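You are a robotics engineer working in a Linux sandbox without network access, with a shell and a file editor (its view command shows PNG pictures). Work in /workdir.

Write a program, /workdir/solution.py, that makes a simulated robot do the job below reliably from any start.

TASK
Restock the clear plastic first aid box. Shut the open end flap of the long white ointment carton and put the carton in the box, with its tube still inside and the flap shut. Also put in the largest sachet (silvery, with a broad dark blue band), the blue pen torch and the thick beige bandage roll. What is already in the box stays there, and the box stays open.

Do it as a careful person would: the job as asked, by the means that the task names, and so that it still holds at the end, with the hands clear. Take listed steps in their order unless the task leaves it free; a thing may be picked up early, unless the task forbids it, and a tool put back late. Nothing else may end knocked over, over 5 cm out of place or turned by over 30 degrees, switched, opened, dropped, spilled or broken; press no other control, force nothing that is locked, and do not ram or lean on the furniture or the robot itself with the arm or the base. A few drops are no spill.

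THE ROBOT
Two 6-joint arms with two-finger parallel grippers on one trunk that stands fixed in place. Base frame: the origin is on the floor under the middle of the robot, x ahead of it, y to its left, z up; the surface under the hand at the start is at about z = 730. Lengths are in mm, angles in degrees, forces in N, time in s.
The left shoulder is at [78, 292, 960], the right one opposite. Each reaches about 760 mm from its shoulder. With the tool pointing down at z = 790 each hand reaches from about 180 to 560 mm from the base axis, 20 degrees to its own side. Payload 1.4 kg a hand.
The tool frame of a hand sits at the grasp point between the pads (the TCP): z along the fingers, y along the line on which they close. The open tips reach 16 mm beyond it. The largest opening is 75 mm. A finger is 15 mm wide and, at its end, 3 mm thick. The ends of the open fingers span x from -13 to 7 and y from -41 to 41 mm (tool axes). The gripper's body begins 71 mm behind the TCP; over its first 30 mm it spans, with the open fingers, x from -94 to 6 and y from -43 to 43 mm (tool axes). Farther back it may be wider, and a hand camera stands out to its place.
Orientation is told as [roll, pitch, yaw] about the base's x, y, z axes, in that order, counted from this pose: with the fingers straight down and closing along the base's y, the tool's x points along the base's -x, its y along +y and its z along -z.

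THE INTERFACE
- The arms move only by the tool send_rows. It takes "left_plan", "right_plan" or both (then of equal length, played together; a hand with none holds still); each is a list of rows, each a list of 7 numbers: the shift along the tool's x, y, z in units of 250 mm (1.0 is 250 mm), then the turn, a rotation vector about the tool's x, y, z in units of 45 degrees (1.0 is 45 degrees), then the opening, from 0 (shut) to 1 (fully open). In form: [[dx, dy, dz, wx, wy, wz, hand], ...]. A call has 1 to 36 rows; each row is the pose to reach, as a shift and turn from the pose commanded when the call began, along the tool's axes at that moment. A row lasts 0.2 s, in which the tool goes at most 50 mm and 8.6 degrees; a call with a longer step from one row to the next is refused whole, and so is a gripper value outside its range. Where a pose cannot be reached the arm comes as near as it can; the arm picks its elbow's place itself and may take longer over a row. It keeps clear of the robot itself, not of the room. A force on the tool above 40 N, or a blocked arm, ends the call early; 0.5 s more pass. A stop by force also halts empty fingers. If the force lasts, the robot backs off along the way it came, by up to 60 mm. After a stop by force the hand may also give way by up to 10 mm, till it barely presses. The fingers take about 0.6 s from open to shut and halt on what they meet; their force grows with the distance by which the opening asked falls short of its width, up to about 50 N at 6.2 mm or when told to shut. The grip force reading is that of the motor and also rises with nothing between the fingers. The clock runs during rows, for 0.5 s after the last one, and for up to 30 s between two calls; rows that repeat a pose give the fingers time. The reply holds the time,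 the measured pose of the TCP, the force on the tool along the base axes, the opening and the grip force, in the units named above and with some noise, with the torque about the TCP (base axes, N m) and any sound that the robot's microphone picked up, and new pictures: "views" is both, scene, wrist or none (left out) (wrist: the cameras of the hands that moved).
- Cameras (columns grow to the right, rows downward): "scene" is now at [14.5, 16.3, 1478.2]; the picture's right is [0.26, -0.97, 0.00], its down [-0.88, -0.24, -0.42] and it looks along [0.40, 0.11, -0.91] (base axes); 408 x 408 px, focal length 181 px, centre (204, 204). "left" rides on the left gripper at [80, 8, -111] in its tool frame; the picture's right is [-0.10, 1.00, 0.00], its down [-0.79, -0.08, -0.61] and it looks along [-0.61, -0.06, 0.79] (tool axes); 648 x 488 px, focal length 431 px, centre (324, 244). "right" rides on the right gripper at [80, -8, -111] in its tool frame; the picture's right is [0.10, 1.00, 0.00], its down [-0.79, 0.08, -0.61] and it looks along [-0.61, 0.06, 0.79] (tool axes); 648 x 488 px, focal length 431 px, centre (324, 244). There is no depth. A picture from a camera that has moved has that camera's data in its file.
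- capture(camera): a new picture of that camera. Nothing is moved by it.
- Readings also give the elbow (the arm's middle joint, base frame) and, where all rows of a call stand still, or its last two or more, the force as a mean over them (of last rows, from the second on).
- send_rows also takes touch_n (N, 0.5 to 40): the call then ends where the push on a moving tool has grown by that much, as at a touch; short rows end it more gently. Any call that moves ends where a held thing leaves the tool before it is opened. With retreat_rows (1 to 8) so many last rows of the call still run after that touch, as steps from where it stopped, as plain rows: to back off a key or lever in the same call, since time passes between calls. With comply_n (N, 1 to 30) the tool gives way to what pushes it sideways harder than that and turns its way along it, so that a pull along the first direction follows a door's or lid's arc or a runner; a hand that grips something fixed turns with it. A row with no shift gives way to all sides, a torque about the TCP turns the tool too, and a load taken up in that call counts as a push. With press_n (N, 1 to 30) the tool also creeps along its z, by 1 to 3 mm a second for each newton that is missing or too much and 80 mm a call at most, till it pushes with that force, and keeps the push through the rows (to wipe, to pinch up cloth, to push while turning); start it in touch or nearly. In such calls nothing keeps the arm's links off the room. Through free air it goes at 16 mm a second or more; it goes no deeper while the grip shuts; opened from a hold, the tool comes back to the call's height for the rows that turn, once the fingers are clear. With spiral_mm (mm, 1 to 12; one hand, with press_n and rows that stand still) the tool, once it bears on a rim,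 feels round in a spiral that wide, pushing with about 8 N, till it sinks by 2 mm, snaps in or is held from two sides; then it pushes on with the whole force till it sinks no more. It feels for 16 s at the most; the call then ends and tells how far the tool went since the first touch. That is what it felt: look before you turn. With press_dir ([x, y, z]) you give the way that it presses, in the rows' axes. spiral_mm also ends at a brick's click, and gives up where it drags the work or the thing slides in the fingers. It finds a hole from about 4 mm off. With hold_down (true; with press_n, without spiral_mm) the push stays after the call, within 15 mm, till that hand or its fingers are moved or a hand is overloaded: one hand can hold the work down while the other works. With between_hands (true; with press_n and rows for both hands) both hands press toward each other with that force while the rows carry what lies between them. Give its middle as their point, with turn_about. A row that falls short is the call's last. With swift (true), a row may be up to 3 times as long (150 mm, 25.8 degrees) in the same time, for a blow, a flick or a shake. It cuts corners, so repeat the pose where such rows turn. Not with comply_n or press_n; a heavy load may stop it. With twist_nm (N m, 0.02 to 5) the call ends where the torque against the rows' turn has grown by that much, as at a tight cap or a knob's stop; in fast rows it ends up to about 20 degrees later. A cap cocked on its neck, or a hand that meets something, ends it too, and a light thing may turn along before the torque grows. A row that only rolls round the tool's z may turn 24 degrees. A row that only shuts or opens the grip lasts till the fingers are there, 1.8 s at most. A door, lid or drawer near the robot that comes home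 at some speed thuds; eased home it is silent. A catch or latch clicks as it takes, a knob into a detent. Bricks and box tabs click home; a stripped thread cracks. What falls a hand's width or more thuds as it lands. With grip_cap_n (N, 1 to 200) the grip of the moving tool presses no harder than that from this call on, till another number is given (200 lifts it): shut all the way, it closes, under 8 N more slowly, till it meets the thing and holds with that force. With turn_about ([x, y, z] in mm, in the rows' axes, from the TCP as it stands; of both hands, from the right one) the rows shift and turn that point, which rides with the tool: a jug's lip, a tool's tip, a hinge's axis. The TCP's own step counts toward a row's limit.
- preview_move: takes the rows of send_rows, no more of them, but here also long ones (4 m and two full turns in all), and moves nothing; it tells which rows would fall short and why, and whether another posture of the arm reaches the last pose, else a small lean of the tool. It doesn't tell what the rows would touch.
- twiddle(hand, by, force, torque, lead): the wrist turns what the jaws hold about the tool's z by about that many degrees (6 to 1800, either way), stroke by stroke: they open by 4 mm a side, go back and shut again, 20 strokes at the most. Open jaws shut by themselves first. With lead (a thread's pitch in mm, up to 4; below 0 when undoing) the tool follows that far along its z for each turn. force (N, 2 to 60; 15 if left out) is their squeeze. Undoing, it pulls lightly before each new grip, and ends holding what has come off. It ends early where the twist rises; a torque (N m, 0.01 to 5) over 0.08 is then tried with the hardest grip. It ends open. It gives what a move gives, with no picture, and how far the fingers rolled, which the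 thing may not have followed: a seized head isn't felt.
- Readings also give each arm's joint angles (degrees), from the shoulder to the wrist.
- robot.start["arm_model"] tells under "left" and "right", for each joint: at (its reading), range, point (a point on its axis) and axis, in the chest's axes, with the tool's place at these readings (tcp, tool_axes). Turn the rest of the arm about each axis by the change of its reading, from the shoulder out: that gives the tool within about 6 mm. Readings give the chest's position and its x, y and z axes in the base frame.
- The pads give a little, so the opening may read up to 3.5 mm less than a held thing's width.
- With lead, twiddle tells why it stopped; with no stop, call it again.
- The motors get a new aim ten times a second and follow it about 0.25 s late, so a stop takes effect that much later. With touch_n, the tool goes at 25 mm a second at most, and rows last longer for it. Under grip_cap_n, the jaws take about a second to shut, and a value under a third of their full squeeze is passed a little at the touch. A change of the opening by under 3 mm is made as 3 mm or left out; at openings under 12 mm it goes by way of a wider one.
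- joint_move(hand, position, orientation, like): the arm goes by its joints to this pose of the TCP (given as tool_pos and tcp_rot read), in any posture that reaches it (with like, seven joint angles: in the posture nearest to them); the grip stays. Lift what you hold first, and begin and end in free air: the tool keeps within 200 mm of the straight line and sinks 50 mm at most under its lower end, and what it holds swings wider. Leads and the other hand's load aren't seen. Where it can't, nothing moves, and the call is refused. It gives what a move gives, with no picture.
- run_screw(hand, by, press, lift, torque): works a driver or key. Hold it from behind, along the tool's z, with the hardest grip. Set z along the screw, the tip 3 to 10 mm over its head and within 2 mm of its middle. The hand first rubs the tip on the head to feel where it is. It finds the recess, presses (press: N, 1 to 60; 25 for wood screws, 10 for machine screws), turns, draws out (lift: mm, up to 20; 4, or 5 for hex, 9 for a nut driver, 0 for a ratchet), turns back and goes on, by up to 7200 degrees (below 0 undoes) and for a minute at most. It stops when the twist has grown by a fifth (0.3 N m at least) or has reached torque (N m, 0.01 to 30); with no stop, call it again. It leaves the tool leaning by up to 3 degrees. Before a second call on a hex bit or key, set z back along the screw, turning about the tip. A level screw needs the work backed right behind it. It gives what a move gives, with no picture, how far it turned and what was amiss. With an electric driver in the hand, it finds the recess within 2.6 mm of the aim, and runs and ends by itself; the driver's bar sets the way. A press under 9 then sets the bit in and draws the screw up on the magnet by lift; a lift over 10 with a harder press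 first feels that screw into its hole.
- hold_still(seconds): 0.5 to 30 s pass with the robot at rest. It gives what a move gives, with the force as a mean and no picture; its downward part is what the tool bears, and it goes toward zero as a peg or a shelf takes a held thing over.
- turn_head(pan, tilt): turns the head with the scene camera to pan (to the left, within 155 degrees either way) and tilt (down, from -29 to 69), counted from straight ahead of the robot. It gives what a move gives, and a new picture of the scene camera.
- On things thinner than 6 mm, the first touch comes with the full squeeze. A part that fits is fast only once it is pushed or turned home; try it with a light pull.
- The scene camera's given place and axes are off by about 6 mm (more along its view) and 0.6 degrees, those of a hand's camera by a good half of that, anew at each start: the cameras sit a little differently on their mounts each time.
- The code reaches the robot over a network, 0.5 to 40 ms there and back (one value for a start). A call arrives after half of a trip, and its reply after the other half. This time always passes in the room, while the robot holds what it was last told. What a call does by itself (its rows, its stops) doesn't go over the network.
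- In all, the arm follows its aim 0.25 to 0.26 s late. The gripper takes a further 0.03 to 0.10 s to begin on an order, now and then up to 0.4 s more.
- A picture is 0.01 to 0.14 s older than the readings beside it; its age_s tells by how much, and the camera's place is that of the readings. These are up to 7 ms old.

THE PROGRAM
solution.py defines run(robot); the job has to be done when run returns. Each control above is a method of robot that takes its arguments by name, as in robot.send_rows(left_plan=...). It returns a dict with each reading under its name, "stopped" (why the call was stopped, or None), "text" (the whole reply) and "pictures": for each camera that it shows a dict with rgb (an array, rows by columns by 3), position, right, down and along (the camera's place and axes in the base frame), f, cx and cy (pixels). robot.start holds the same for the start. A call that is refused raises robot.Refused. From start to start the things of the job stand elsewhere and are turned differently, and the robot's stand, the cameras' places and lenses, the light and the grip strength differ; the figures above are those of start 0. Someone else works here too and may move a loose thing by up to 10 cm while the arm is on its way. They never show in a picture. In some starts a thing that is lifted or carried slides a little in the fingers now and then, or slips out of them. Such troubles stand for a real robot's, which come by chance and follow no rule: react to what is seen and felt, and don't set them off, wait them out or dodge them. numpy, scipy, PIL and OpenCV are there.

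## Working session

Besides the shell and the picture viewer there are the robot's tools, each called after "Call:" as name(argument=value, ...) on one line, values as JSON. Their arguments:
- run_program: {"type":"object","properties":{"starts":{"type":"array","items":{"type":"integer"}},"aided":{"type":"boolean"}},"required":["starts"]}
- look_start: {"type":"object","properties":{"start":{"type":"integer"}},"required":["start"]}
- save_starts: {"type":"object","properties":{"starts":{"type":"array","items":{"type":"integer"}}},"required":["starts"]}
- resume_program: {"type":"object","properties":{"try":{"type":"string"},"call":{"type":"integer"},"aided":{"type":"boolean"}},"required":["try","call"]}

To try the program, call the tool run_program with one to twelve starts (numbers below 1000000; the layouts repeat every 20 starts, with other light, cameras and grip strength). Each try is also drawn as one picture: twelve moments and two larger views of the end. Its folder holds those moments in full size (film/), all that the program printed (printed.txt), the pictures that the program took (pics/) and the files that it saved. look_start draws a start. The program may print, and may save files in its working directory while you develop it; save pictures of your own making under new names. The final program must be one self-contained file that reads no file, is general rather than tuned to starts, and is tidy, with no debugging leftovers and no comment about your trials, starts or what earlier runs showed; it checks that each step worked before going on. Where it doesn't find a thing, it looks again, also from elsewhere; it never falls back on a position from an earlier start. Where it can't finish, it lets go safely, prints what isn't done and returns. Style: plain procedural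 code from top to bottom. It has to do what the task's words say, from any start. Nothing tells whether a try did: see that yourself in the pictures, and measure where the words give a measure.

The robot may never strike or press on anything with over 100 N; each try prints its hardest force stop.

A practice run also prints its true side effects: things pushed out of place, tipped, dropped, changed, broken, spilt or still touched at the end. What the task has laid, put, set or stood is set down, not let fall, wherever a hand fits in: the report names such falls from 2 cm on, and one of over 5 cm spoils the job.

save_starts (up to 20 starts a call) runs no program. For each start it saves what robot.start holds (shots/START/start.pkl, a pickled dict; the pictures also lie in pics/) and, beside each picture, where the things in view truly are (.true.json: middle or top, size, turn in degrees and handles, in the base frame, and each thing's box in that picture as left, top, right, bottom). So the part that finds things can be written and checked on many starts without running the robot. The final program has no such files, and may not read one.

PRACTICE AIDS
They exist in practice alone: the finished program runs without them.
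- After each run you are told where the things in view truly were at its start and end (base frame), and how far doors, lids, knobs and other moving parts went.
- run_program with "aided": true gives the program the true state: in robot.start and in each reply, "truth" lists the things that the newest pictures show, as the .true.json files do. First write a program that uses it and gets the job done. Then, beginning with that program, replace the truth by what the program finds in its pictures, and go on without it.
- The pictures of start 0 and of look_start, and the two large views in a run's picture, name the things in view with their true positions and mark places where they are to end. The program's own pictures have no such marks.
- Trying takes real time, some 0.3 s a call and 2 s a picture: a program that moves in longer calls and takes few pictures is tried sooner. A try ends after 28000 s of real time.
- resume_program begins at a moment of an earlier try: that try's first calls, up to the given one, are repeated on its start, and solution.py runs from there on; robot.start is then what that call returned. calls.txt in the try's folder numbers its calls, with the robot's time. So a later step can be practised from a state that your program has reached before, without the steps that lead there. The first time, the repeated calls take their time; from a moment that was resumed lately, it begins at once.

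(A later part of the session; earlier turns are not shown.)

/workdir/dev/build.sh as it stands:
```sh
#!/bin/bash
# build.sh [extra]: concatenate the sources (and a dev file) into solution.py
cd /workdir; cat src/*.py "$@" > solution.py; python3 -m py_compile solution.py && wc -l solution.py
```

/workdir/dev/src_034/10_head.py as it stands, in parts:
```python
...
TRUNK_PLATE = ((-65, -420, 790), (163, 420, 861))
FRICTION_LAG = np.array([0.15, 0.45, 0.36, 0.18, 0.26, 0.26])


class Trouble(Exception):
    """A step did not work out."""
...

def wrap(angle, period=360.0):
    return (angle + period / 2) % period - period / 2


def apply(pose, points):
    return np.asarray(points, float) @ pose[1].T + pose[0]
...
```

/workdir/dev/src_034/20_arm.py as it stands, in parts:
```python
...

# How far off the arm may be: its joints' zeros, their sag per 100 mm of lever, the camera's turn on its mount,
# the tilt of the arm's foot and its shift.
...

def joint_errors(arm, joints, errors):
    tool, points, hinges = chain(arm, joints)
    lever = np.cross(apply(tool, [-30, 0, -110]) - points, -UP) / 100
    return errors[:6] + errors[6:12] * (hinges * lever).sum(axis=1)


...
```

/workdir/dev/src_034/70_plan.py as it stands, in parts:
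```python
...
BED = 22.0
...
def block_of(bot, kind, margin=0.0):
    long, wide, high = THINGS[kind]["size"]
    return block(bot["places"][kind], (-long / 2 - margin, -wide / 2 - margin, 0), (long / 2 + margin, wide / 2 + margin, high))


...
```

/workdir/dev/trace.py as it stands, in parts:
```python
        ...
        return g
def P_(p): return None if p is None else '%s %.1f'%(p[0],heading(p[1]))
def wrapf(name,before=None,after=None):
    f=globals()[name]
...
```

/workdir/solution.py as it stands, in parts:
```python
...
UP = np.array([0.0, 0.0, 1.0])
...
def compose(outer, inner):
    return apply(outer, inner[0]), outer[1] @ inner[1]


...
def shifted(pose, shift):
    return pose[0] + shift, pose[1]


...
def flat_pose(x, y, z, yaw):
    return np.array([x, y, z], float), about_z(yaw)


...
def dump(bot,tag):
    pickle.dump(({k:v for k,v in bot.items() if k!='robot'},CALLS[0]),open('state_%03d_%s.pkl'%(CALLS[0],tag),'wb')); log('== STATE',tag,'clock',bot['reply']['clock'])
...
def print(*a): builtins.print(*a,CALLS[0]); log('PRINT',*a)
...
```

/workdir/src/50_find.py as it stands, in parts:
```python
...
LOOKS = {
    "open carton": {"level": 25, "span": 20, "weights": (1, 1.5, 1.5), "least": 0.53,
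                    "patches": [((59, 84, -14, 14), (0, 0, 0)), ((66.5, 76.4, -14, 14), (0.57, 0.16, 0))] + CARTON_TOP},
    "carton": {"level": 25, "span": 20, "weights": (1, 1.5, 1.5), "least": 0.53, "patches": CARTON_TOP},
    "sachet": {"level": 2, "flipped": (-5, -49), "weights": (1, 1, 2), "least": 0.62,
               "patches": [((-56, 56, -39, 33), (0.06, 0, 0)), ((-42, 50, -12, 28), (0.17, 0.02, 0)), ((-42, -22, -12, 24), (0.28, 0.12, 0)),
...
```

Call:
run_program(starts=[602,622,623])

```text
start 602: the program ran to its end; ended at 468 s after 268 calls; force stops 0; side effects: none; picture: runs/036_start602/film.png
truly, at the start (base frame, mm): carton flap middle [217.0, 233.0, 758.0], turned to 100.0 degrees (shut 0.0, open 150.0); ointment carton middle [218.0, 304.0, 742.0], turned -91.0 degrees; first aid box middle [386.0, 361.0, 770.0], turned 1.0 degrees; rehydration salts sachet middle [250.0, 464.0, 732.0]; pen torch middle [214.0, 31.0, 738.0], turned -87.0 degrees; crepe bandage middle [430.0, 198.0, 750.0]; vitamin capsule middle [434.0, -318.0, 740.0], turned 5.0 degrees; vitamin capsule middle [437.0, -293.0, 740.0], turned -14.0 degrees; capsule dish middle [445.0, -305.0, 740.0], turned 0.0 degrees; vitamin capsule middle [458.0, -309.0, 740.0], turned 62.0 degrees; tweezer arm middle [357.0, -241.0, 735.0], turned to -0.0 degrees (shut 0.0, open 2.0); tweezers middle [350.0, -240.0, 732.0], turned 84.0 degrees; inspection card middle [305.0, -335.0, 730.0], its own corners [[252.0, -378.0, 730.0], [362.0, -372.0, 730.0], [358.0, -292.0, 730.0], [248.0, -298.0, 730.0]], 100% lying open; Monday lid middle [422.0, -172.0, 754.0], turned to -0.0 degrees (shut 0.0, open 125.0); medicine cup middle [460.0, -415.0, 751.0],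 turned 0.0 degrees; Tuesday lid middle [448.0, -171.0, 754.0], turned to -0.0 degrees (shut 0.0, open 125.0)
truly, at the end (base frame, mm): carton flap middle [360.0, 309.0, 763.0], turned to -0.0 degrees (shut 0.0, open 150.0); ointment carton middle [367.0, 369.0, 759.0], turned -97.0 degrees; first aid box middle [385.0, 361.0, 770.0], turned 1.0 degrees; rehydration salts sachet middle [419.0, 378.0, 742.0]; pen torch middle [336.0, 367.0, 774.0], turned -96.0 degrees; crepe bandage middle [405.0, 369.0, 764.0]; hand gel pump bottle pump middle [212.0, -475.0, 928.0], slid to -0.0 (shut 0.0, open 13.0); lid middle [305.0, -440.0, 859.0], turned 80.0 degrees; hand gel pump bottle middle [210.0, -465.0, 818.0], turned 100.0 degrees; torch key middle [334.0, 344.0, 784.0], slid to -0.0 (shut 0.0, open 2.0); medicine bottle middle [305.0, -440.0, 798.0], turned 80.0 degrees; rubber stamp middle [200.0, -375.0, 769.0], turned 80.0 degrees; surgical tape roll middle [339.0, 280.0, 757.0], turned 90.0 degrees; gauze bandage middle [334.0, 367.0, 750.0]; water bottle middle [210.0, -570.0, 836.0], turned 100.0 degrees; bottle cap middle [367.0, 294.0, 750.0], turned 91.0 degrees
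truly, parts that move: carton flap turns from 0 (shut) to 150 (open) degrees: 100 at the start, 0 to 100 on the way, -0 at the end; tweezer arm turns from 0 (shut) to 2 (open) degrees: -0 at the start, -0 to -0 on the way, -0 at the end; Monday lid turns from 0 (shut) to 125 (open) degrees: -0 at the start, -0 to -0 on the way, -0 at the end; Tuesday lid turns from 0 (shut) to 125 (open) degrees: -0 at the start, -0 to -0 on the way, -0 at the end; thermometer key slides from 0 (shut) to 2 (open) mm: -0 at the start, -0 to -0 on the way, -0 at the end; torch key slides from 0 (shut) to 2 (open) mm: -0 at the start, -0 to -0 on the way, -0 at the end; Wednesday lid turns from 0 (shut) to 125 (open) degrees: -0 at the start, -0 to -0 on the way, -0 at the end; Thursday lid turns from 0 (shut) to 125 (open) degrees: -0 at the start, -0 to -0 on the way, -0 at the end
OV2 12 box True [ 1.8 -2.5] 0.62
OV2 12 carton True [0.7 0.6] 0.76
OV2 12 bandage True [ 1.3 -0.4] 0.93
OV2 12 torch True [-0.   0.7] 0.84
OV2 12 sachet True [0.1 1.3] 0.84

start 622: the program ran to its end; ended at 521 s after 285 calls; force stops 0; side effects: none; picture: runs/036_start622/film.png
truly, at the start (base frame, mm): carton flap middle [217.0, 233.0, 758.0], turned to 100.0 degrees (shut 0.0, open 150.0); ointment carton middle [218.0, 304.0, 742.0], turned -91.0 degrees; first aid box middle [386.0, 361.0, 770.0], turned 1.0 degrees; rehydration salts sachet middle [250.0, 464.0, 732.0]; pen torch middle [214.0, 31.0, 738.0], turned -87.0 degrees; crepe bandage middle [430.0, 198.0, 750.0]; surgical tape roll middle [339.0, 280.0, 757.0], turned 90.0 degrees; bottle cap middle [366.0, 295.0, 750.0], turned 91.0 degrees; gauze bandage middle [344.0, 367.0, 751.0]; gauze swab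 middle [377.0, 352.0, 757.0], its own corners [[360.0, 307.0, 769.0], [422.0, 335.0, 751.0], [395.0, 397.0, 750.0], [333.0, 371.0, 771.0]], 100% lying open; blister pack middle [350.0, -20.0, 732.0], turned 0.0 degrees; clear plastic bag middle [380.0, 379.0, 761.0]; antiseptic bottle middle [405.0, 295.0, 750.0], turned 91.0 degrees; first aid lid middle [386.0, 360.0, 736.0], turned -179.0 degrees; cotton wool roll middle [387.0, 438.0, 753.0]; blister pack middle [345.0, -160.0, 732.0], turned 14.0 degrees
truly, at the end (base frame, mm): ointment carton middle [375.0, 371.0, 757.0], turned 82.0 degrees; first aid box middle [384.0, 361.0, 770.0], turned 1.0 degrees; rehydration salts sachet middle [418.0, 392.0, 746.0]; pen torch middle [353.0, 368.0, 765.0], turned -96.0 degrees; crepe bandage middle [426.0, 361.0, 763.0]; hand gel pump bottle pump middle [212.0, -475.0, 928.0], slid to -0.0 (shut 0.0, open 13.0); lid middle [305.0, -440.0, 859.0], turned 80.0 degrees; hand gel pump bottle middle [210.0, -465.0, 818.0], turned 100.0 degrees; torch key middle [356.0, 345.0, 775.0], slid to -0.0 (shut 0.0, open 2.0); medicine bottle middle [305.0, -440.0, 798.0], turned 80.0 degrees; surgical tape roll middle [338.0, 280.0, 757.0], turned 90.0 degrees; rubber stamp middle [200.0, -375.0, 769.0], turned 80.0 degrees; gauze bandage middle [333.0, 368.0, 751.0]; water bottle middle [210.0, -570.0, 836.0], turned 100.0 degrees; bottle cap middle [366.0, 294.0, 750.0], turned 90.0 degrees; inspection card middle [305.0, -335.0, 730.0], its own corners [[252.0, -378.0, 730.0], [362.0, -372.0, 730.0], [358.0, -292.0, 730.0], [248.0, -298.0, 730.0]], 100% lying open
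truly, parts that move: carton flap turns from 0 (shut) to 150 (open) degrees: 100 at the start, -0 to 100 on the way, -0 at the end; tweezer arm turns from 0 (shut) to 2 (open) degrees: -0 at the start, -0 to -0 on the way, -0 at the end; torch key slides from 0 (shut) to 2 (open) mm: -0 at the start, -0 to -0 on the way, -0 at the end; Monday lid turns from 0 (shut) to 125 (open) degrees: -0 at the start, -0 to -0 on the way, -0 at the end; Tuesday lid turns from 0 (shut) to 125 (open) degrees: -0 at the start, -0 to -0 on the way, -0 at the end; Wednesday lid turns from 0 (shut) to 125 (open) degrees: -0 at the start, -0 to -0 on the way, -0 at the end; Thursday lid turns from 0 (shut) to 125 (open) degrees: -0 at the start, -0 to -0 on the way, -0 at the end; thermometer key slides from 0 (shut) to 2 (open) mm: -0 at the start, -0 to -0 on the way, -0 at the end
OV2 12 box True [ 0.7 -2.5] 0.61
OV2 12 carton True [ 1.3 -0.1] 0.82
OV2 12 bandage True [ 1.2 -0.3] 0.91
OV2 12 torch True [-1.9  0.7] 0.89
OV2 12 sachet True [-1.7 -0.5] 0.84
Looking again, since a hand was stopped: stopped in row 11 (left hand): the held thing left the tool; the commanded pose is now the measured one 128
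changed (np.int64(10), np.int64(58)) 131

start 623: the program ran to its end; ended at 573 s after 327 calls; force stops 0; side effects: none; picture: runs/036_start623/film.png
truly, at the start (base frame, mm): carton flap middle [354.0, -24.0, 758.0], turned to 100.0 degrees (shut 0.0, open 150.0); ointment carton middle [405.0, 25.0, 742.0], turned -136.0 degrees; first aid box middle [563.0, -53.0, 770.0], turned -44.0 degrees; rehydration salts sachet middle [540.0, 116.0, 732.0]; pen torch middle [211.0, -190.0, 738.0], turned 18.0 degrees; crepe bandage middle [480.0, -199.0, 750.0]; blister pack middle [269.0, -297.0, 732.0], turned -45.0 degrees; torch key middle [234.0, -182.0, 748.0], slid to -0.0 (shut 0.0, open 2.0); Monday lid middle [212.0, -455.0, 754.0], turned to -0.0 degrees (shut 0.0, open 125.0); Tuesday lid middle [231.0, -473.0, 754.0], turned to -0.0 degrees (shut 0.0, open 125.0); Wednesday lid middle [250.0, -491.0, 754.0], turned to -0.0 degrees (shut 0.0, open 125.0); Thursday lid middle [269.0, -508.0, 754.0], turned to -0.0 degrees (shut 0.0, open 125.0); Friday lid middle [288.0, -526.0, 754.0], turned to -0.0 degrees (shut 0.0, open 125.0); pill box middle [270.0, -508.0, 741.0], turned -43.0 degrees; Saturday lid middle [307.0, -544.0, 754.0], turned to -0.0 degrees (shut 0.0, open 125.0); surgical tape roll middle [473.0, -77.0, 757.0], turned 45.0 degrees
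truly, at the end (base frame, mm): carton flap middle [509.0, -71.0, 767.0], turned to -0.0 degrees (shut 0.0, open 150.0); ointment carton middle [555.0, -33.0, 759.0], turned -141.0 degrees; first aid box middle [562.0, -50.0, 770.0], turned -44.0 degrees; rehydration salts sachet middle [601.0, -63.0, 743.0]; pen torch middle [582.0, -58.0, 759.0], turned -132.0 degrees; crepe bandage middle [534.0, -122.0, 785.0]; Monday lid middle [212.0, -455.0, 754.0], turned to -0.0 degrees (shut 0.0, open 125.0); Tuesday lid middle [231.0, -473.0, 754.0], turned to -0.0 degrees (shut 0.0, open 125.0); Wednesday lid middle [250.0, -491.0, 754.0], turned to -0.0 degrees (shut 0.0, open 125.0); Thursday lid middle [269.0, -508.0, 754.0], turned to -0.0 degrees (shut 0.0, open 125.0); blister pack middle [269.0, -297.0, 732.0], turned -45.0 degrees; Friday lid middle [288.0, -526.0, 754.0], turned to -0.0 degrees (shut 0.0, open 125.0); pill box middle [270.0, -508.0, 741.0], turned -43.0 degrees; Saturday lid middle [307.0, -544.0, 754.0], turned to -0.0 degrees (shut 0.0, open 125.0); Sunday lid middle [326.0, -562.0, 754.0], turned to -0.0 degrees (shut 0.0, open 125.0); capsule dish middle [134.0, -566.0, 740.0], turned -45.0 degrees
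truly, parts that move: carton flap turns from 0 (shut) to 150 (open) degrees: 100 at the start, -0 to 100 on the way, -0 at the end; torch key slides from 0 (shut) to 2 (open) mm: -0 at the start, -0 to -0 on the way, -0 at the end; Monday lid turns from 0 (shut) to 125 (open) degrees: -0 at the start, -0 to -0 on the way, -0 at the end; Tuesday lid turns from 0 (shut) to 125 (open) degrees: -0 at the start, -0 to -0 on the way, -0 at the end; Wednesday lid turns from 0 (shut) to 125 (open) degrees: -0 at the start, -0 to -0 on the way, -0 at the end; Thursday lid turns from 0 (shut) to 125 (open) degrees: -0 at the start, -0 to -0 on the way, -0 at the end; Friday lid turns from 0 (shut) to 125 (open) degrees: -0 at the start, -0 to -0 on the way, -0 at the end; Saturday lid turns from 0 (shut) to 125 (open) degrees: -0 at the start, -0 to -0 on the way, -0 at the end
OV2 12 box True [-0.5  1.1] 0.61
OV2 12 carton True [-0.1  0.6] 0.81
OV2 12 bandage True [-0.9  1.2] 0.94
OV2 12 torch True [-1.   1.4] 0.86
OV2 12 sachet True [0.5 0.6] 0.82
Looking again, since the torch is no longer where it was 213
Looking again, since the torch is no longer where it was 228
```

```bash
cd /workdir && ls runs/036_start602/ | tr '\n' ' '; grep -n "STATE" runs/036_start602/log.txt; cat > dev/miss.py <<'E'
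_take=take; MISS=[1]
def take(bot,hand,kind,grip):
    if kind=='sachet' and MISS:
        MISS.pop(); grip=shifted(grip,22*UP)
    _take(bot,hand,kind,grip)
E
S=$(ls runs/036_start602/state_*_sachet.pkl | head -1); cat src/*.py dev/trace.py dev/miss.py > solution.py; echo "RESUME='/workdir/$S'" >> solution.py; echo $S; N=$(echo $S | sed 's/.*state_//; s/_.*//'); grep -n "" runs/036_start602/calls.txt | sed -n "$((10#$N-1)),$((10#$N+22))p" | cut -c1-110
```

```text
calls.txt film film.png fr.pkl log.txt pics printed.txt solution.py state_078_carton.pkl state_111_carton.pkl state_150_sachet.pkl state_189_torch.pkl state_227_bandage.pkl views.pkl 166:78 == STATE carton clock 151.2
215:111 == STATE carton clock 231.5
276:150 == STATE sachet clock 284.3
337:189 == STATE torch clock 346.1
403:227 == STATE bandage clock 405.5
runs/036_start602/state_150_sachet.pkl
149:149 284.3 s send_rows
150:150 284.4 s capture
151:151 287.7 s send_rows
152:152 287.7 s capture
153:153 294.1 s send_rows
154:154 295.6 s send_rows
155:155 295.6 s capture
156:156 296.9 s send_rows
157:157 297.8 s send_rows
158:158 298.7 s send_rows
159:159 298.7 s capture
160:160 300.3 s send_rows
161:161 301.2 s send_rows
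162:162 302.1 s send_rows
163:163 303.1 s send_rows
164:164 304.0 s send_rows
165:165 304.0 s capture
166:166 308.5 s send_rows
167:167 309.4 s send_rows
168:168 312.3 s send_rows
169:169 320.2 s send_rows
170:170 322.1 s send_rows
171:171 323.3 s send_rows
172:172 324.2 s send_rows
```

Call:
resume_program(try="036_start602", call=150)

```text
start 602: the program ran to its end; ended at 493 s after 139 calls; force stops 0; side effects: none; picture: runs/037_start602/film.png
truly, at the start (base frame, mm): carton flap middle [217.0, 233.0, 758.0], turned to 100.0 degrees (shut 0.0, open 150.0); ointment carton middle [218.0, 304.0, 742.0], turned -91.0 degrees; first aid box middle [386.0, 361.0, 770.0], turned 1.0 degrees; rehydration salts sachet middle [250.0, 464.0, 732.0]; pen torch middle [214.0, 31.0, 738.0], turned -87.0 degrees; crepe bandage middle [430.0, 198.0, 750.0]; vitamin capsule middle [434.0, -318.0, 740.0], turned 5.0 degrees; vitamin capsule middle [437.0, -293.0, 740.0], turned -14.0 degrees; capsule dish middle [445.0, -305.0, 740.0], turned 0.0 degrees; vitamin capsule middle [458.0, -309.0, 740.0], turned 62.0 degrees; tweezer arm middle [357.0, -241.0, 735.0], turned to -0.0 degrees (shut 0.0, open 2.0); tweezers middle [350.0, -240.0, 732.0], turned 84.0 degrees; inspection card middle [305.0, -335.0, 730.0], its own corners [[252.0, -378.0, 730.0], [362.0, -372.0, 730.0], [358.0, -292.0, 730.0], [248.0, -298.0, 730.0]], 100% lying open; Monday lid middle [422.0, -172.0, 754.0], turned to -0.0 degrees (shut 0.0, open 125.0); medicine cup middle [460.0, -415.0, 751.0], turned 0.0 degrees; Tuesday lid middle [448.0, -171.0, 754.0], turned to -0.0 degrees (shut 0.0, open 125.0)
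truly, at the end (base frame, mm): carton flap middle [364.0, 311.0, 762.0], turned to 0.0 degrees (shut 0.0, open 150.0); ointment carton middle [375.0, 369.0, 758.0], turned -101.0 degrees; first aid box middle [385.0, 361.0, 770.0], turned 1.0 degrees; rehydration salts sachet middle [422.0, 382.0, 747.0]; pen torch middle [351.0, 367.0, 769.0], turned -99.0 degrees; crepe bandage middle [413.0, 357.0, 775.0]; hand gel pump bottle pump middle [212.0, -475.0, 928.0], slid to -0.0 (shut 0.0, open 13.0); lid middle [305.0, -440.0, 859.0], turned 80.0 degrees; hand gel pump bottle middle [210.0, -465.0, 818.0], turned 100.0 degrees; torch key middle [353.0, 344.0, 780.0], slid to -0.0 (shut 0.0, open 2.0); medicine bottle middle [305.0, -440.0, 798.0], turned 80.0 degrees; rubber stamp middle [200.0, -375.0, 769.0], turned 80.0 degrees; surgical tape roll middle [339.0, 280.0, 757.0], turned 90.0 degrees; gauze bandage middle [334.0, 367.0, 751.0]; water bottle middle [210.0, -570.0, 836.0], turned 100.0 degrees; bottle cap middle [367.0, 294.0, 750.0], turned 91.0 degrees
truly, parts that move: carton flap turns from 0 (shut) to 150 (open) degrees: 100 at the start, 0 to 100 on the way, 0 at the end; tweezer arm turns from 0 (shut) to 2 (open) degrees: -0 at the start, -0 to -0 on the way, -0 at the end; Monday lid turns from 0 (shut) to 125 (open) degrees: -0 at the start, -0 to -0 on the way, -0 at the end; Tuesday lid turns from 0 (shut) to 125 (open) degrees: -0 at the start, -0 to -0 on the way, -0 at the end; thermometer key slides from 0 (shut) to 2 (open) mm: -0 at the start, -0 to -0 on the way, -0 at the end; Wednesday lid turns from 0 (shut) to 125 (open) degrees: -0 at the start, -0 to -0 on the way, -0 at the end; Thursday lid turns from 0 (shut) to 125 (open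) degrees: -0 at the start, -0 to -0 on the way, -0 at the end; torch key slides from 0 (shut) to 2 (open) mm: -0 at the start, -0 to -0 on the way, -0 at the end
Looking again, since the fingers missed the sachet 169
stowed ['carton', 'sachet', 'torch', 'bandage'] 289
```

```bash
cd /workdir && for r in runs/036_start* runs/037*; do awk '/ changed /{on=1;m=-9} on&&/refine/{for(i=1;i<=NF;i++) if($i=="fit"&&$(i+1)>m) m=$(i+1)} on&&/ spot /{printf "%s:%s:%s ", $3,$4,m; on=0}' $r/log.txt; echo; done
python3 - <<'E'
p='src/10_head.py'; s=open(p).read(); q='src/20_arm.py'; t=open(q).read()
blk=t[t.index("# How far off the arm may be"):t.index("def joint_errors")]
t=t.replace(blk,'')
s=s.replace("FRICTION_LAG = np.array([0.15, 0.45, 0.36, 0.18, 0.26, 0.26])\n\n\n","FRICTION_LAG = np.array([0.15, 0.45, 0.36, 0.18, 0.26, 0.26])\n\n"+blk)
open(p,'w').write(s); open(q,'w').write(t)
E
dev/build.sh; sed -n 1,34p solution.py; python3 -m pyflakes solution.py 2>&1 | head; awk '{ if (length($0)>140) n++; if (length($0)>m) m=length($0)} END {print n, m}' solution.py; grep -n "print(\|open(\|truth\|pickle" solution.py; grep -n "#" solution.py | grep -v -- "-----" | cut -c1-120
python3 - <<'E'
import ast,re
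s=open('/workdir/solution.py').read(); t=ast.parse(s)
for n in t.body:
    names=[n.name] if isinstance(n,(ast.FunctionDef,ast.ClassDef)) else [x.id for x in getattr(n,'targets',[])]
    for nm in names:
        if len(re.findall(r'\b'+nm+r'\b',s))<2: print('unused',nm)
E
```

```text
carton:False:0.25 sachet:False:0.15 torch:False:0.06 bandage:False:0.01 
carton:True:0.71 carton:False:0.25 sachet:False:0.17 torch:False:0.03 bandage:False:0.01 
carton:False:0.39 sachet:False:0.10 torch:False:0.08 bandage:False:0.05 
sachet:False:0.16 torch:False:0.06 bandage:False:0.03 
1417 solution.py
"""Restock the first aid box: shut the ointment carton, then put it, the sachet, the torch and the bandage in the box.

Lengths are in mm and angles in degrees. A pose is a pair (position, axes as matrix columns) in the base frame.
"""
import functools
import itertools

import cv2
import numpy as np

HANDS = ("left", "right")
TABLE = 730.0
UP = np.array([0.0, 0.0, 1.0])
JOINTS = [0, 1, 3, 4, 5, 6]
FINGERS_DOWN = np.diag([-1.0, 1.0, -1.0])
OPEN = 75.0
TIP = np.array([6.3, 0.0, 14.8])
TIP_SPAN = 78.7
WRIST = np.array([-44.5, 0.0, -166.0])
WRIST_LINK = 73.8
TRUNK_PLATE = ((-65, -420, 790), (163, 420, 861))
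FRICTION_LAG = np.array([0.15, 0.45, 0.36, 0.18, 0.26, 0.26])

# How far off the arm may be: its joints' zeros, their sag per 100 mm of lever, the camera's turn on its mount,
# the tilt of the arm's foot and its shift.
ERROR_SPREAD = np.array([1.0, 2.0, 2.5, 2.5, 1.5, 2.5, 0.01, 0.2, 0.4, 0.6, 0.8, 0.5, 0.3, 0.3, 0.3, 1.0, 1.0, 6.0, 6.0, 6.0])


class Trouble(Exception):
    """A step did not work out."""


# ---------------------------------------------------------------- geometry

python3.13: No module named pyflakes
5 148
1380:            print("Looking again, since", trouble)
1412:        print("Stopped, since", trouble)
1414:        print("Not done: the carton's flap is not shut.")
1417:            print("Not done: the " + kind + " was not seen to arrive in the box.")
24:# How far off the arm may be: its joints' zeros, their sag per 100 mm of lever, the camera's turn on its mount,
25:# the tilt of the arm's foot and its shift.
599:# How a thing looks from above, at a level over its foot. Each patch is (x from, x to, y from, y to) in the thing's 
600:# with its (darkness, blueness, greenness) against the table, or None for a part that is not judged.
601:# Darkness wider than span counts as shadow. A fit under least is no find. flipped is where a fit the wrong way roun
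745:# Rows of an overview: the hand's x, its height over the table, its outward lean and its turn to the left.
869:# size: length, width and height. gap, loose: the opening on the way in, and to let go. low: the fingertips' height 
870:# sink: how much lower they feel for the table. force: the grip. held: the openings that show it is held.
871:# rolls, yaws: how the grip may be turned on it. leeway: its pitch and roll when it is let go. spot: where in the bo
unused wrap
unused run
```

```bash
cd /workdir && python3 - <<'E'
p='src/10_head.py'; s=open(p).read()
blk='''def wrap(angle, period=360.0):
    return (angle + period / 2) % period - period / 2


'''
assert blk in s; open(p,'w').write(s.replace(blk,''))
t=open('dev/trace.py').read(); open('dev/trace.py','w').write(t.replace("def P_(p)",blk.rstrip()+"\ndef P_(p)"))
E
awk 'length($0)>136 {print FILENAME":"FNR": "$0}' src/*.py
```

```text
src/50_find.py:13:                "patches": [((-56, 56, -39, 33), (0.06, 0, 0)), ((-42, 50, -12, 28), (0.17, 0.02, 0)), ((-42, -22, -12, 24), (0.28, 0.12, 0)),
src/50_find.py:119:         places += [compose(rough, flat_pose(0, 0, -level, 0)), compose(rough, flat_pose(*LOOKS[kind].get("flipped", (0, 0)), -level, 180))]
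src/70_plan.py:82:     return box_blocks(bot["places"]["box"]) + [block_of(bot, kind) for kind in bot["places"] if kind not in bot["stowed"] + [but, "box"]]
src/70_plan.py:87:     return np.array([(x, side * (wide - high) / 2, high / 2, high / 2) for x in np.linspace(high - long, long - high, 7) / 2 for side in (-1, 1)])
src/70_plan.py:131:         places = np.c_[spots - (balls[:, :3] @ axes.T)[:, :2].mean(axis=0), np.full(len(spots), BED - (turned[:, 2] - balls[:, 3]).min())]
src/70_plan.py:173:     options = [(shifted(place, [x + overhang(kind, place), y, 0]), k + np.hypot(x, y) / 10) for k, place in enumerate(places) for x, y in shifts]
src/70_plan.py:221:     for daring, alongs in ((1, [0]), (1.3, [0]), (1.6, [0]), (1.3, [-0.2, 0.2]), (2, [0]), (1.6, [-0.35, 0.35]), (2, [-0.42, -0.2, 0.2, 0.42])):
src/70_plan.py:222:         options = [(cost, hand, grip) for hand in HANDS for along in alongs for grip, cost in zip(*grips_on(bot, hand, kind, place, daring, along))]
src/80_flap.py:13:         costs.append((roll / 5) ** 2 + tight(HINGE[0] - (balls[:, 0] + balls[:, 3]).max(), -10, 45) + crowding(grips[-1], opening, blocks))
```

```bash
cd /workdir && dev/build.sh && cp solution.py /tmp/before.py && python3 - <<'E'
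def rep(p,a,b):
    s=open(p).read(); assert s.count(a)==1,(p,a); open(p,'w').write(s.replace(a,b))
rep('src/50_find.py','''((-42, 50, -12, 28), (0.17, 0.02, 0)), ((-42, -22, -12, 24), (0.28, 0.12, 0)),
                           ((-44.6, 39.5, -31.6, -17.4), (0.62, 0.45, 0.02)), ((-41''','''((-42, 50, -12, 28), (0.17, 0.02, 0)),
                           ((-42, -22, -12, 24), (0.28, 0.12, 0)), ((-44.6, 39.5, -31.6, -17.4), (0.62, 0.45, 0.02)),
                           ((-41''')
rep('src/50_find.py','''-level, 0)), compose(rough, flat_pose(*LOOKS''','''-level, 0)),
                   compose(rough, flat_pose(*LOOKS''')
rep('src/70_plan.py','''[block_of(bot, kind) for kind in bot["places"] if kind not in bot["stowed"] + [but''','''[block_of(bot, kind) for kind in bot["places"]
                                               if kind not in bot["stowed"] + [but''')
rep('src/70_plan.py','''high / 2, high / 2) for x in''','''high / 2, high / 2)
                     for x in''')
rep('src/70_plan.py','''.mean(axis=0), np.full(len(spots), BED''','''.mean(axis=0),
                       np.full(len(spots), BED''')
rep('src/70_plan.py','''np.hypot(x, y) / 10) for k, place''','''np.hypot(x, y) / 10)
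               for k, place''')
rep('src/70_plan.py','''(2, [0]), (1.6, [-0.35''','''(2, [0]),
                           (1.6, [-0.35''')
rep('src/70_plan.py','''for along in alongs for grip''','''for along in alongs
                   for grip''')
rep('src/80_flap.py','''-10, 45) + crowding''','''-10, 45)
                     + crowding''')
E
dev/build.sh; python3 -c "
import ast
print(ast.dump(ast.parse(open('/tmp/before.py').read()))==ast.dump(ast.parse(open('/workdir/solution.py').read())))"; grep -c "wrap(" solution.py; md5sum solution.py; cp solution.py dev/final_candidate.py
```

```text
1413 solution.py
1422 solution.py
True
0
3ff28304dfc4f6b05ddd5dbe769b7b35  solution.py
```

Call:
run_program(starts=[700,701,702,703,707,709,711,712,713,714,716,718])

```text
start 700: the program ran to its end; ended at 434 s after 257 calls; force stops 0; side effects: none; picture: runs/038_start700/film.png
truly, at the start (base frame, mm): carton flap middle [283.0, 47.0, 758.0], turned to 100.0 degrees (shut 0.0, open 150.0); ointment carton middle [334.0, 96.0, 742.0], turned -136.0 degrees; first aid box middle [492.0, 18.0, 770.0], turned -44.0 degrees; rehydration salts sachet middle [469.0, 187.0, 732.0]; pen torch middle [257.0, -93.0, 738.0], turned -53.0 degrees; crepe bandage middle [409.0, -129.0, 750.0]; torch key middle [271.0, -112.0, 748.0], slid to -0.0 (shut 0.0, open 2.0); surgical tape roll middle [402.0, -6.0, 757.0], turned 45.0 degrees; gauze bandage middle [467.0, 51.0, 751.0]; bottle cap middle [432.0, -15.0, 750.0], turned 46.0 degrees; blister pack middle [198.0, -226.0, 732.0], turned -45.0 degrees; gauze swab middle [480.0, 18.0, 757.0], its own corners [[437.0, -2.0, 769.0], [500.0, -26.0, 751.0], [525.0, 37.0, 750.0], [463.0, 62.0, 771.0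]], 100% lying open; clear plastic bag middle [502.0, 35.0, 761.0]; antiseptic bottle middle [460.0, -43.0, 750.0], turned 46.0 degrees; first aid lid middle [492.0, 18.0, 736.0], turned 136.0 degrees; cotton wool roll middle [547.0, 71.0, 753.0]
truly, at the end (base frame, mm): ointment carton middle [488.0, 32.0, 758.0], turned 35.0 degrees; first aid box middle [493.0, 17.0, 770.0], turned -44.0 degrees; rehydration salts sachet middle [536.0, 6.0, 745.0]; pen torch middle [473.0, 49.0, 776.0], turned -137.0 degrees; crepe bandage middle [518.0, 3.0, 767.0]; Thursday lid middle [199.0, -438.0, 754.0], turned to -0.0 degrees (shut 0.0, open 125.0); Friday lid middle [218.0, -455.0, 754.0], turned to -0.0 degrees (shut 0.0, open 125.0); Saturday lid middle [237.0, -473.0, 754.0], turned to -0.0 degrees (shut 0.0, open 125.0); Sunday lid middle [256.0, -491.0, 754.0], turned to -0.0 degrees (shut 0.0, open 125.0); blister pack middle [198.0, -226.0, 732.0], turned -45.0 degrees; steel gallipot middle [180.0, -569.0, 748.0], turned -45.0 degrees; lid middle [-131.0, -491.0, 859.0], turned 35.0 degrees; inspection card middle [-57.0, -417.0, 730.0], its own corners [[-124.0, -410.0, 730.0], [-42.0, -484.0, 730.0], [11.0, -424.0, 730.0], [-71.0, -351.0, 730.0]], 100% lying open; teaspoon middle [99.0, -679.0, 737.0], turned 41.0 degrees; torch key middle [457.0, 35.0, 789.0], slid to -0.0 (shut 0.0, open 2.0); gauze bandage middle [461.0, 57.0, 751.0]
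truly, parts that move: carton flap turns from 0 (shut) to 150 (open) degrees: 100 at the start, 0 to 100 on the way, -0 at the end; torch key slides from 0 (shut) to 2 (open) mm: -0 at the start, -0 to -0 on the way, -0 at the end; Thursday lid turns from 0 (shut) to 125 (open) degrees: -0 at the start, -0 to -0 on the way, -0 at the end; Friday lid turns from 0 (shut) to 125 (open) degrees: -0 at the start, -0 to -0 on the way, -0 at the end; Saturday lid turns from 0 (shut) to 125 (open) degrees: -0 at the start, -0 to -0 on the way, -0 at the end; Sunday lid turns from 0 (shut) to 125 (open) degrees: -0 at the start, -0 to -0 on the way, -0 at the end; Wednesday lid turns from 0 (shut) to 125 (open) degrees: -0 at the start, -0 to -0 on the way, -0 at the end; Tuesday lid turns from 0 (shut) to 125 (open) degrees: -0 at the start, -0 to -0 on the way, -0 at the end

start 701: the program ran to its end; ended at 432 s after 257 calls; force stops 0; side effects: none; picture: runs/038_start701/film.png
truly, at the start (base frame, mm): carton flap middle [267.0, 183.0, 758.0], turned to 100.0 degrees (shut 0.0, open 150.0); ointment carton middle [268.0, 254.0, 742.0], turned -91.0 degrees; first aid box middle [436.0, 311.0, 770.0], turned 1.0 degrees; rehydration salts sachet middle [300.0, 414.0, 732.0]; pen torch middle [271.0, -16.0, 738.0], turned -18.0 degrees; crepe bandage middle [480.0, 148.0, 750.0]; tweezer arm middle [407.0, -291.0, 735.0], turned to -0.0 degrees (shut 0.0, open 2.0); tweezers middle [400.0, -290.0, 732.0], turned 84.0 degrees; Monday lid middle [472.0, -222.0, 754.0], turned to -0.0 degrees (shut 0.0, open 125.0); vitamin capsule middle [487.0, -343.0, 740.0], turned -14.0 degrees; blister pack middle [395.0, -210.0, 732.0], turned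 14.0 degrees; inspection card middle [355.0, -385.0, 730.0], its own corners [[302.0, -428.0, 730.0], [412.0, -422.0, 730.0], [408.0, -342.0, 730.0], [298.0, -348.0, 730.0]], 100% lying open; vitamin capsule middle [484.0, -368.0, 740.0], turned 5.0 degrees; capsule dish middle [495.0, -355.0, 740.0], turned 0.0 degrees; Tuesday lid middle [498.0, -221.0, 754.0], turned to -0.0 degrees (shut 0.0, open 125.0); vitamin capsule middle [508.0, -359.0, 740.0], turned 62.0 degrees
truly, at the end (base frame, mm): ointment carton middle [425.0, 320.0, 755.0], turned 97.0 degrees; first aid box middle [433.0, 311.0, 770.0], turned 1.0 degrees; rehydration salts sachet middle [469.0, 331.0, 744.0]; pen torch middle [398.0, 322.0, 769.0], turned -86.0 degrees; crepe bandage middle [462.0, 321.0, 771.0]; hand gel pump bottle pump middle [262.0, -525.0, 928.0], slid to -0.0 (shut 0.0, open 13.0); lid middle [355.0, -490.0, 859.0], turned 80.0 degrees; hand gel pump bottle middle [260.0, -515.0, 818.0], turned 100.0 degrees; rubber stamp middle [250.0, -425.0, 769.0], turned 80.0 degrees; medicine bottle middle [355.0, -490.0, 798.0], turned 80.0 degrees; torch key middle [406.0, 299.0, 774.0], slid to -0.0 (shut 0.0, open 2.0); gauze bandage middle [382.0, 317.0, 751.0]; surgical tape roll middle [387.0, 230.0, 757.0], turned 90.0 degrees; water bottle middle [260.0, -620.0, 836.0], turned 100.0 degrees; inspection card middle [355.0, -385.0, 730.0], its own corners [[302.0, -428.0, 730.0], [412.0, -422.0, 730.0], [408.0, -342.0, 730.0], [298.0, -348.0, 730.0]], 100% lying open; bottle cap middle [412.0, 230.0, 750.0], turned 101.0 degrees
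truly, parts that move: carton flap turns from 0 (shut) to 150 (open) degrees: 100 at the start, -0 to 100 on the way, -0 at the end; tweezer arm turns from 0 (shut) to 2 (open) degrees: -0 at the start, -0 to -0 on the way, -0 at the end; Monday lid turns from 0 (shut) to 125 (open) degrees: -0 at the start, -0 to -0 on the way, -0 at the end; Tuesday lid turns from 0 (shut) to 125 (open) degrees: -0 at the start, -0 to -0 on the way, -0 at the end; torch key slides from 0 (shut) to 2 (open) mm: -0 at the start, -0 to -0 on the way, -0 at the end; Wednesday lid turns from 0 (shut) to 125 (open) degrees: -0 at the start, -0 to -0 on the way, -0 at the end; Thursday lid turns from 0 (shut) to 125 (open) degrees: -0 at the start, -0 to -0 on the way, -0 at the end; hand gel pump bottle pump slides from 0 (shut) to 13 (open) mm: -0 at the start, -0 to -0 on the way, -0 at the end
Looking again, since the torch is no longer where it was

start 702: the program ran to its end; ended at 396 s after 237 calls; force stops 0; side effects: none; picture: runs/038_start702/film.png
truly, at the start (base frame, mm): carton flap middle [217.0, 233.0, 758.0], turned to 100.0 degrees (shut 0.0, open 150.0); ointment carton middle [218.0, 304.0, 742.0], turned -91.0 degrees; first aid box middle [386.0, 361.0, 770.0], turned 1.0 degrees; rehydration salts sachet middle [250.0, 464.0, 732.0]; pen torch middle [214.0, 31.0, 738.0], turned -87.0 degrees; crepe bandage middle [430.0, 198.0, 750.0]; gauze bandage middle [344.0, 367.0, 751.0]; clear plastic bag middle [380.0, 379.0, 761.0]; gauze swab middle [377.0, 352.0, 757.0], its own corners [[360.0, 307.0, 769.0], [422.0, 335.0, 751.0], [395.0, 397.0, 750.0], [333.0, 371.0, 771.0]], 100% lying open; surgical tape roll middle [339.0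, 280.0, 757.0], turned 90.0 degrees; bottle cap middle [366.0, 295.0, 750.0], turned 91.0 degrees; blister pack middle [350.0, -20.0, 732.0], turned 0.0 degrees; cotton wool roll middle [387.0, 438.0, 753.0]; first aid lid middle [386.0, 360.0, 736.0], turned -179.0 degrees; antiseptic bottle middle [405.0, 295.0, 750.0], turned 91.0 degrees; blister pack middle [345.0, -160.0, 732.0], turned 14.0 degrees
truly, at the end (base frame, mm): carton flap middle [366.0, 308.0, 762.0], turned to 0.0 degrees (shut 0.0, open 150.0); ointment carton middle [375.0, 367.0, 759.0], turned -99.0 degrees; first aid box middle [386.0, 361.0, 770.0], turned 1.0 degrees; rehydration salts sachet middle [423.0, 386.0, 747.0]; pen torch middle [353.0, 370.0, 766.0], turned -97.0 degrees; crepe bandage middle [416.0, 358.0, 770.0]; hand gel pump bottle pump middle [212.0, -475.0, 928.0], slid to -0.0 (shut 0.0, open 13.0); lid middle [305.0, -440.0, 859.0], turned 80.0 degrees; hand gel pump bottle middle [210.0, -465.0, 818.0], turned 100.0 degrees; medicine bottle middle [305.0, -440.0, 798.0], turned 80.0 degrees; torch key middle [357.0, 347.0, 776.0], slid to -0.0 (shut 0.0, open 2.0); rubber stamp middle [200.0, -375.0, 769.0], turned 80.0 degrees; surgical tape roll middle [339.0, 280.0, 757.0], turned 89.0 degrees; gauze bandage middle [334.0, 364.0, 751.0]; water bottle middle [210.0, -570.0, 836.0], turned 100.0 degrees; bottle cap middle [366.0, 291.0, 750.0], turned 92.0 degrees
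truly, parts that move: carton flap turns from 0 (shut) to 150 (open) degrees: 100 at the start, 0 to 100 on the way, 0 at the end; tweezer arm turns from 0 (shut) to 2 (open) degrees: -0 at the start, -0 to -0 on the way, -0 at the end; torch key slides from 0 (shut) to 2 (open) mm: -0 at the start, -0 to -0 on the way, -0 at the end; Monday lid turns from 0 (shut) to 125 (open) degrees: -0 at the start, -0 to -0 on the way, -0 at the end; Tuesday lid turns from 0 (shut) to 125 (open) degrees: -0 at the start, -0 to -0 on the way, -0 at the end; Wednesday lid turns from 0 (shut) to 125 (open) degrees: -0 at the start, -0 to -0 on the way, -0 at the end; Thursday lid turns from 0 (shut) to 125 (open) degrees: -0 at the start, -0 to -0 on the way, -0 at the end; hand gel pump bottle pump slides from 0 (shut) to 13 (open) mm: -0 at the start, -0 to -0 on the way, -0 at the end

start 703: the program ran to its end; ended at 494 s after 294 calls; force stops 0; side effects: none; picture: runs/038_start703/film.png
truly, at the start (base frame, mm): carton flap middle [354.0, -24.0, 758.0], turned to 100.0 degrees (shut 0.0, open 150.0); ointment carton middle [405.0, 25.0, 742.0], turned -136.0 degrees; first aid box middle [563.0, -53.0, 770.0], turned -44.0 degrees; rehydration salts sachet middle [540.0, 116.0, 732.0]; pen torch middle [211.0, -190.0, 738.0], turned 18.0 degrees; crepe bandage middle [480.0, -199.0, 750.0]; blister pack middle [269.0, -297.0, 732.0], turned -45.0 degrees; torch key middle [234.0, -182.0, 748.0], slid to -0.0 (shut 0.0, open 2.0); Monday lid middle [212.0, -455.0, 754.0], turned to -0.0 degrees (shut 0.0, open 125.0); Tuesday lid middle [231.0, -473.0, 754.0], turned to -0.0 degrees (shut 0.0, open 125.0); Wednesday lid middle [250.0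, -491.0, 754.0], turned to -0.0 degrees (shut 0.0, open 125.0); Thursday lid middle [269.0, -508.0, 754.0], turned to -0.0 degrees (shut 0.0, open 125.0); Friday lid middle [288.0, -526.0, 754.0], turned to -0.0 degrees (shut 0.0, open 125.0); pill box middle [270.0, -508.0, 741.0], turned -43.0 degrees; Saturday lid middle [307.0, -544.0, 754.0], turned to -0.0 degrees (shut 0.0, open 125.0); surgical tape roll middle [473.0, -77.0, 757.0], turned 45.0 degrees
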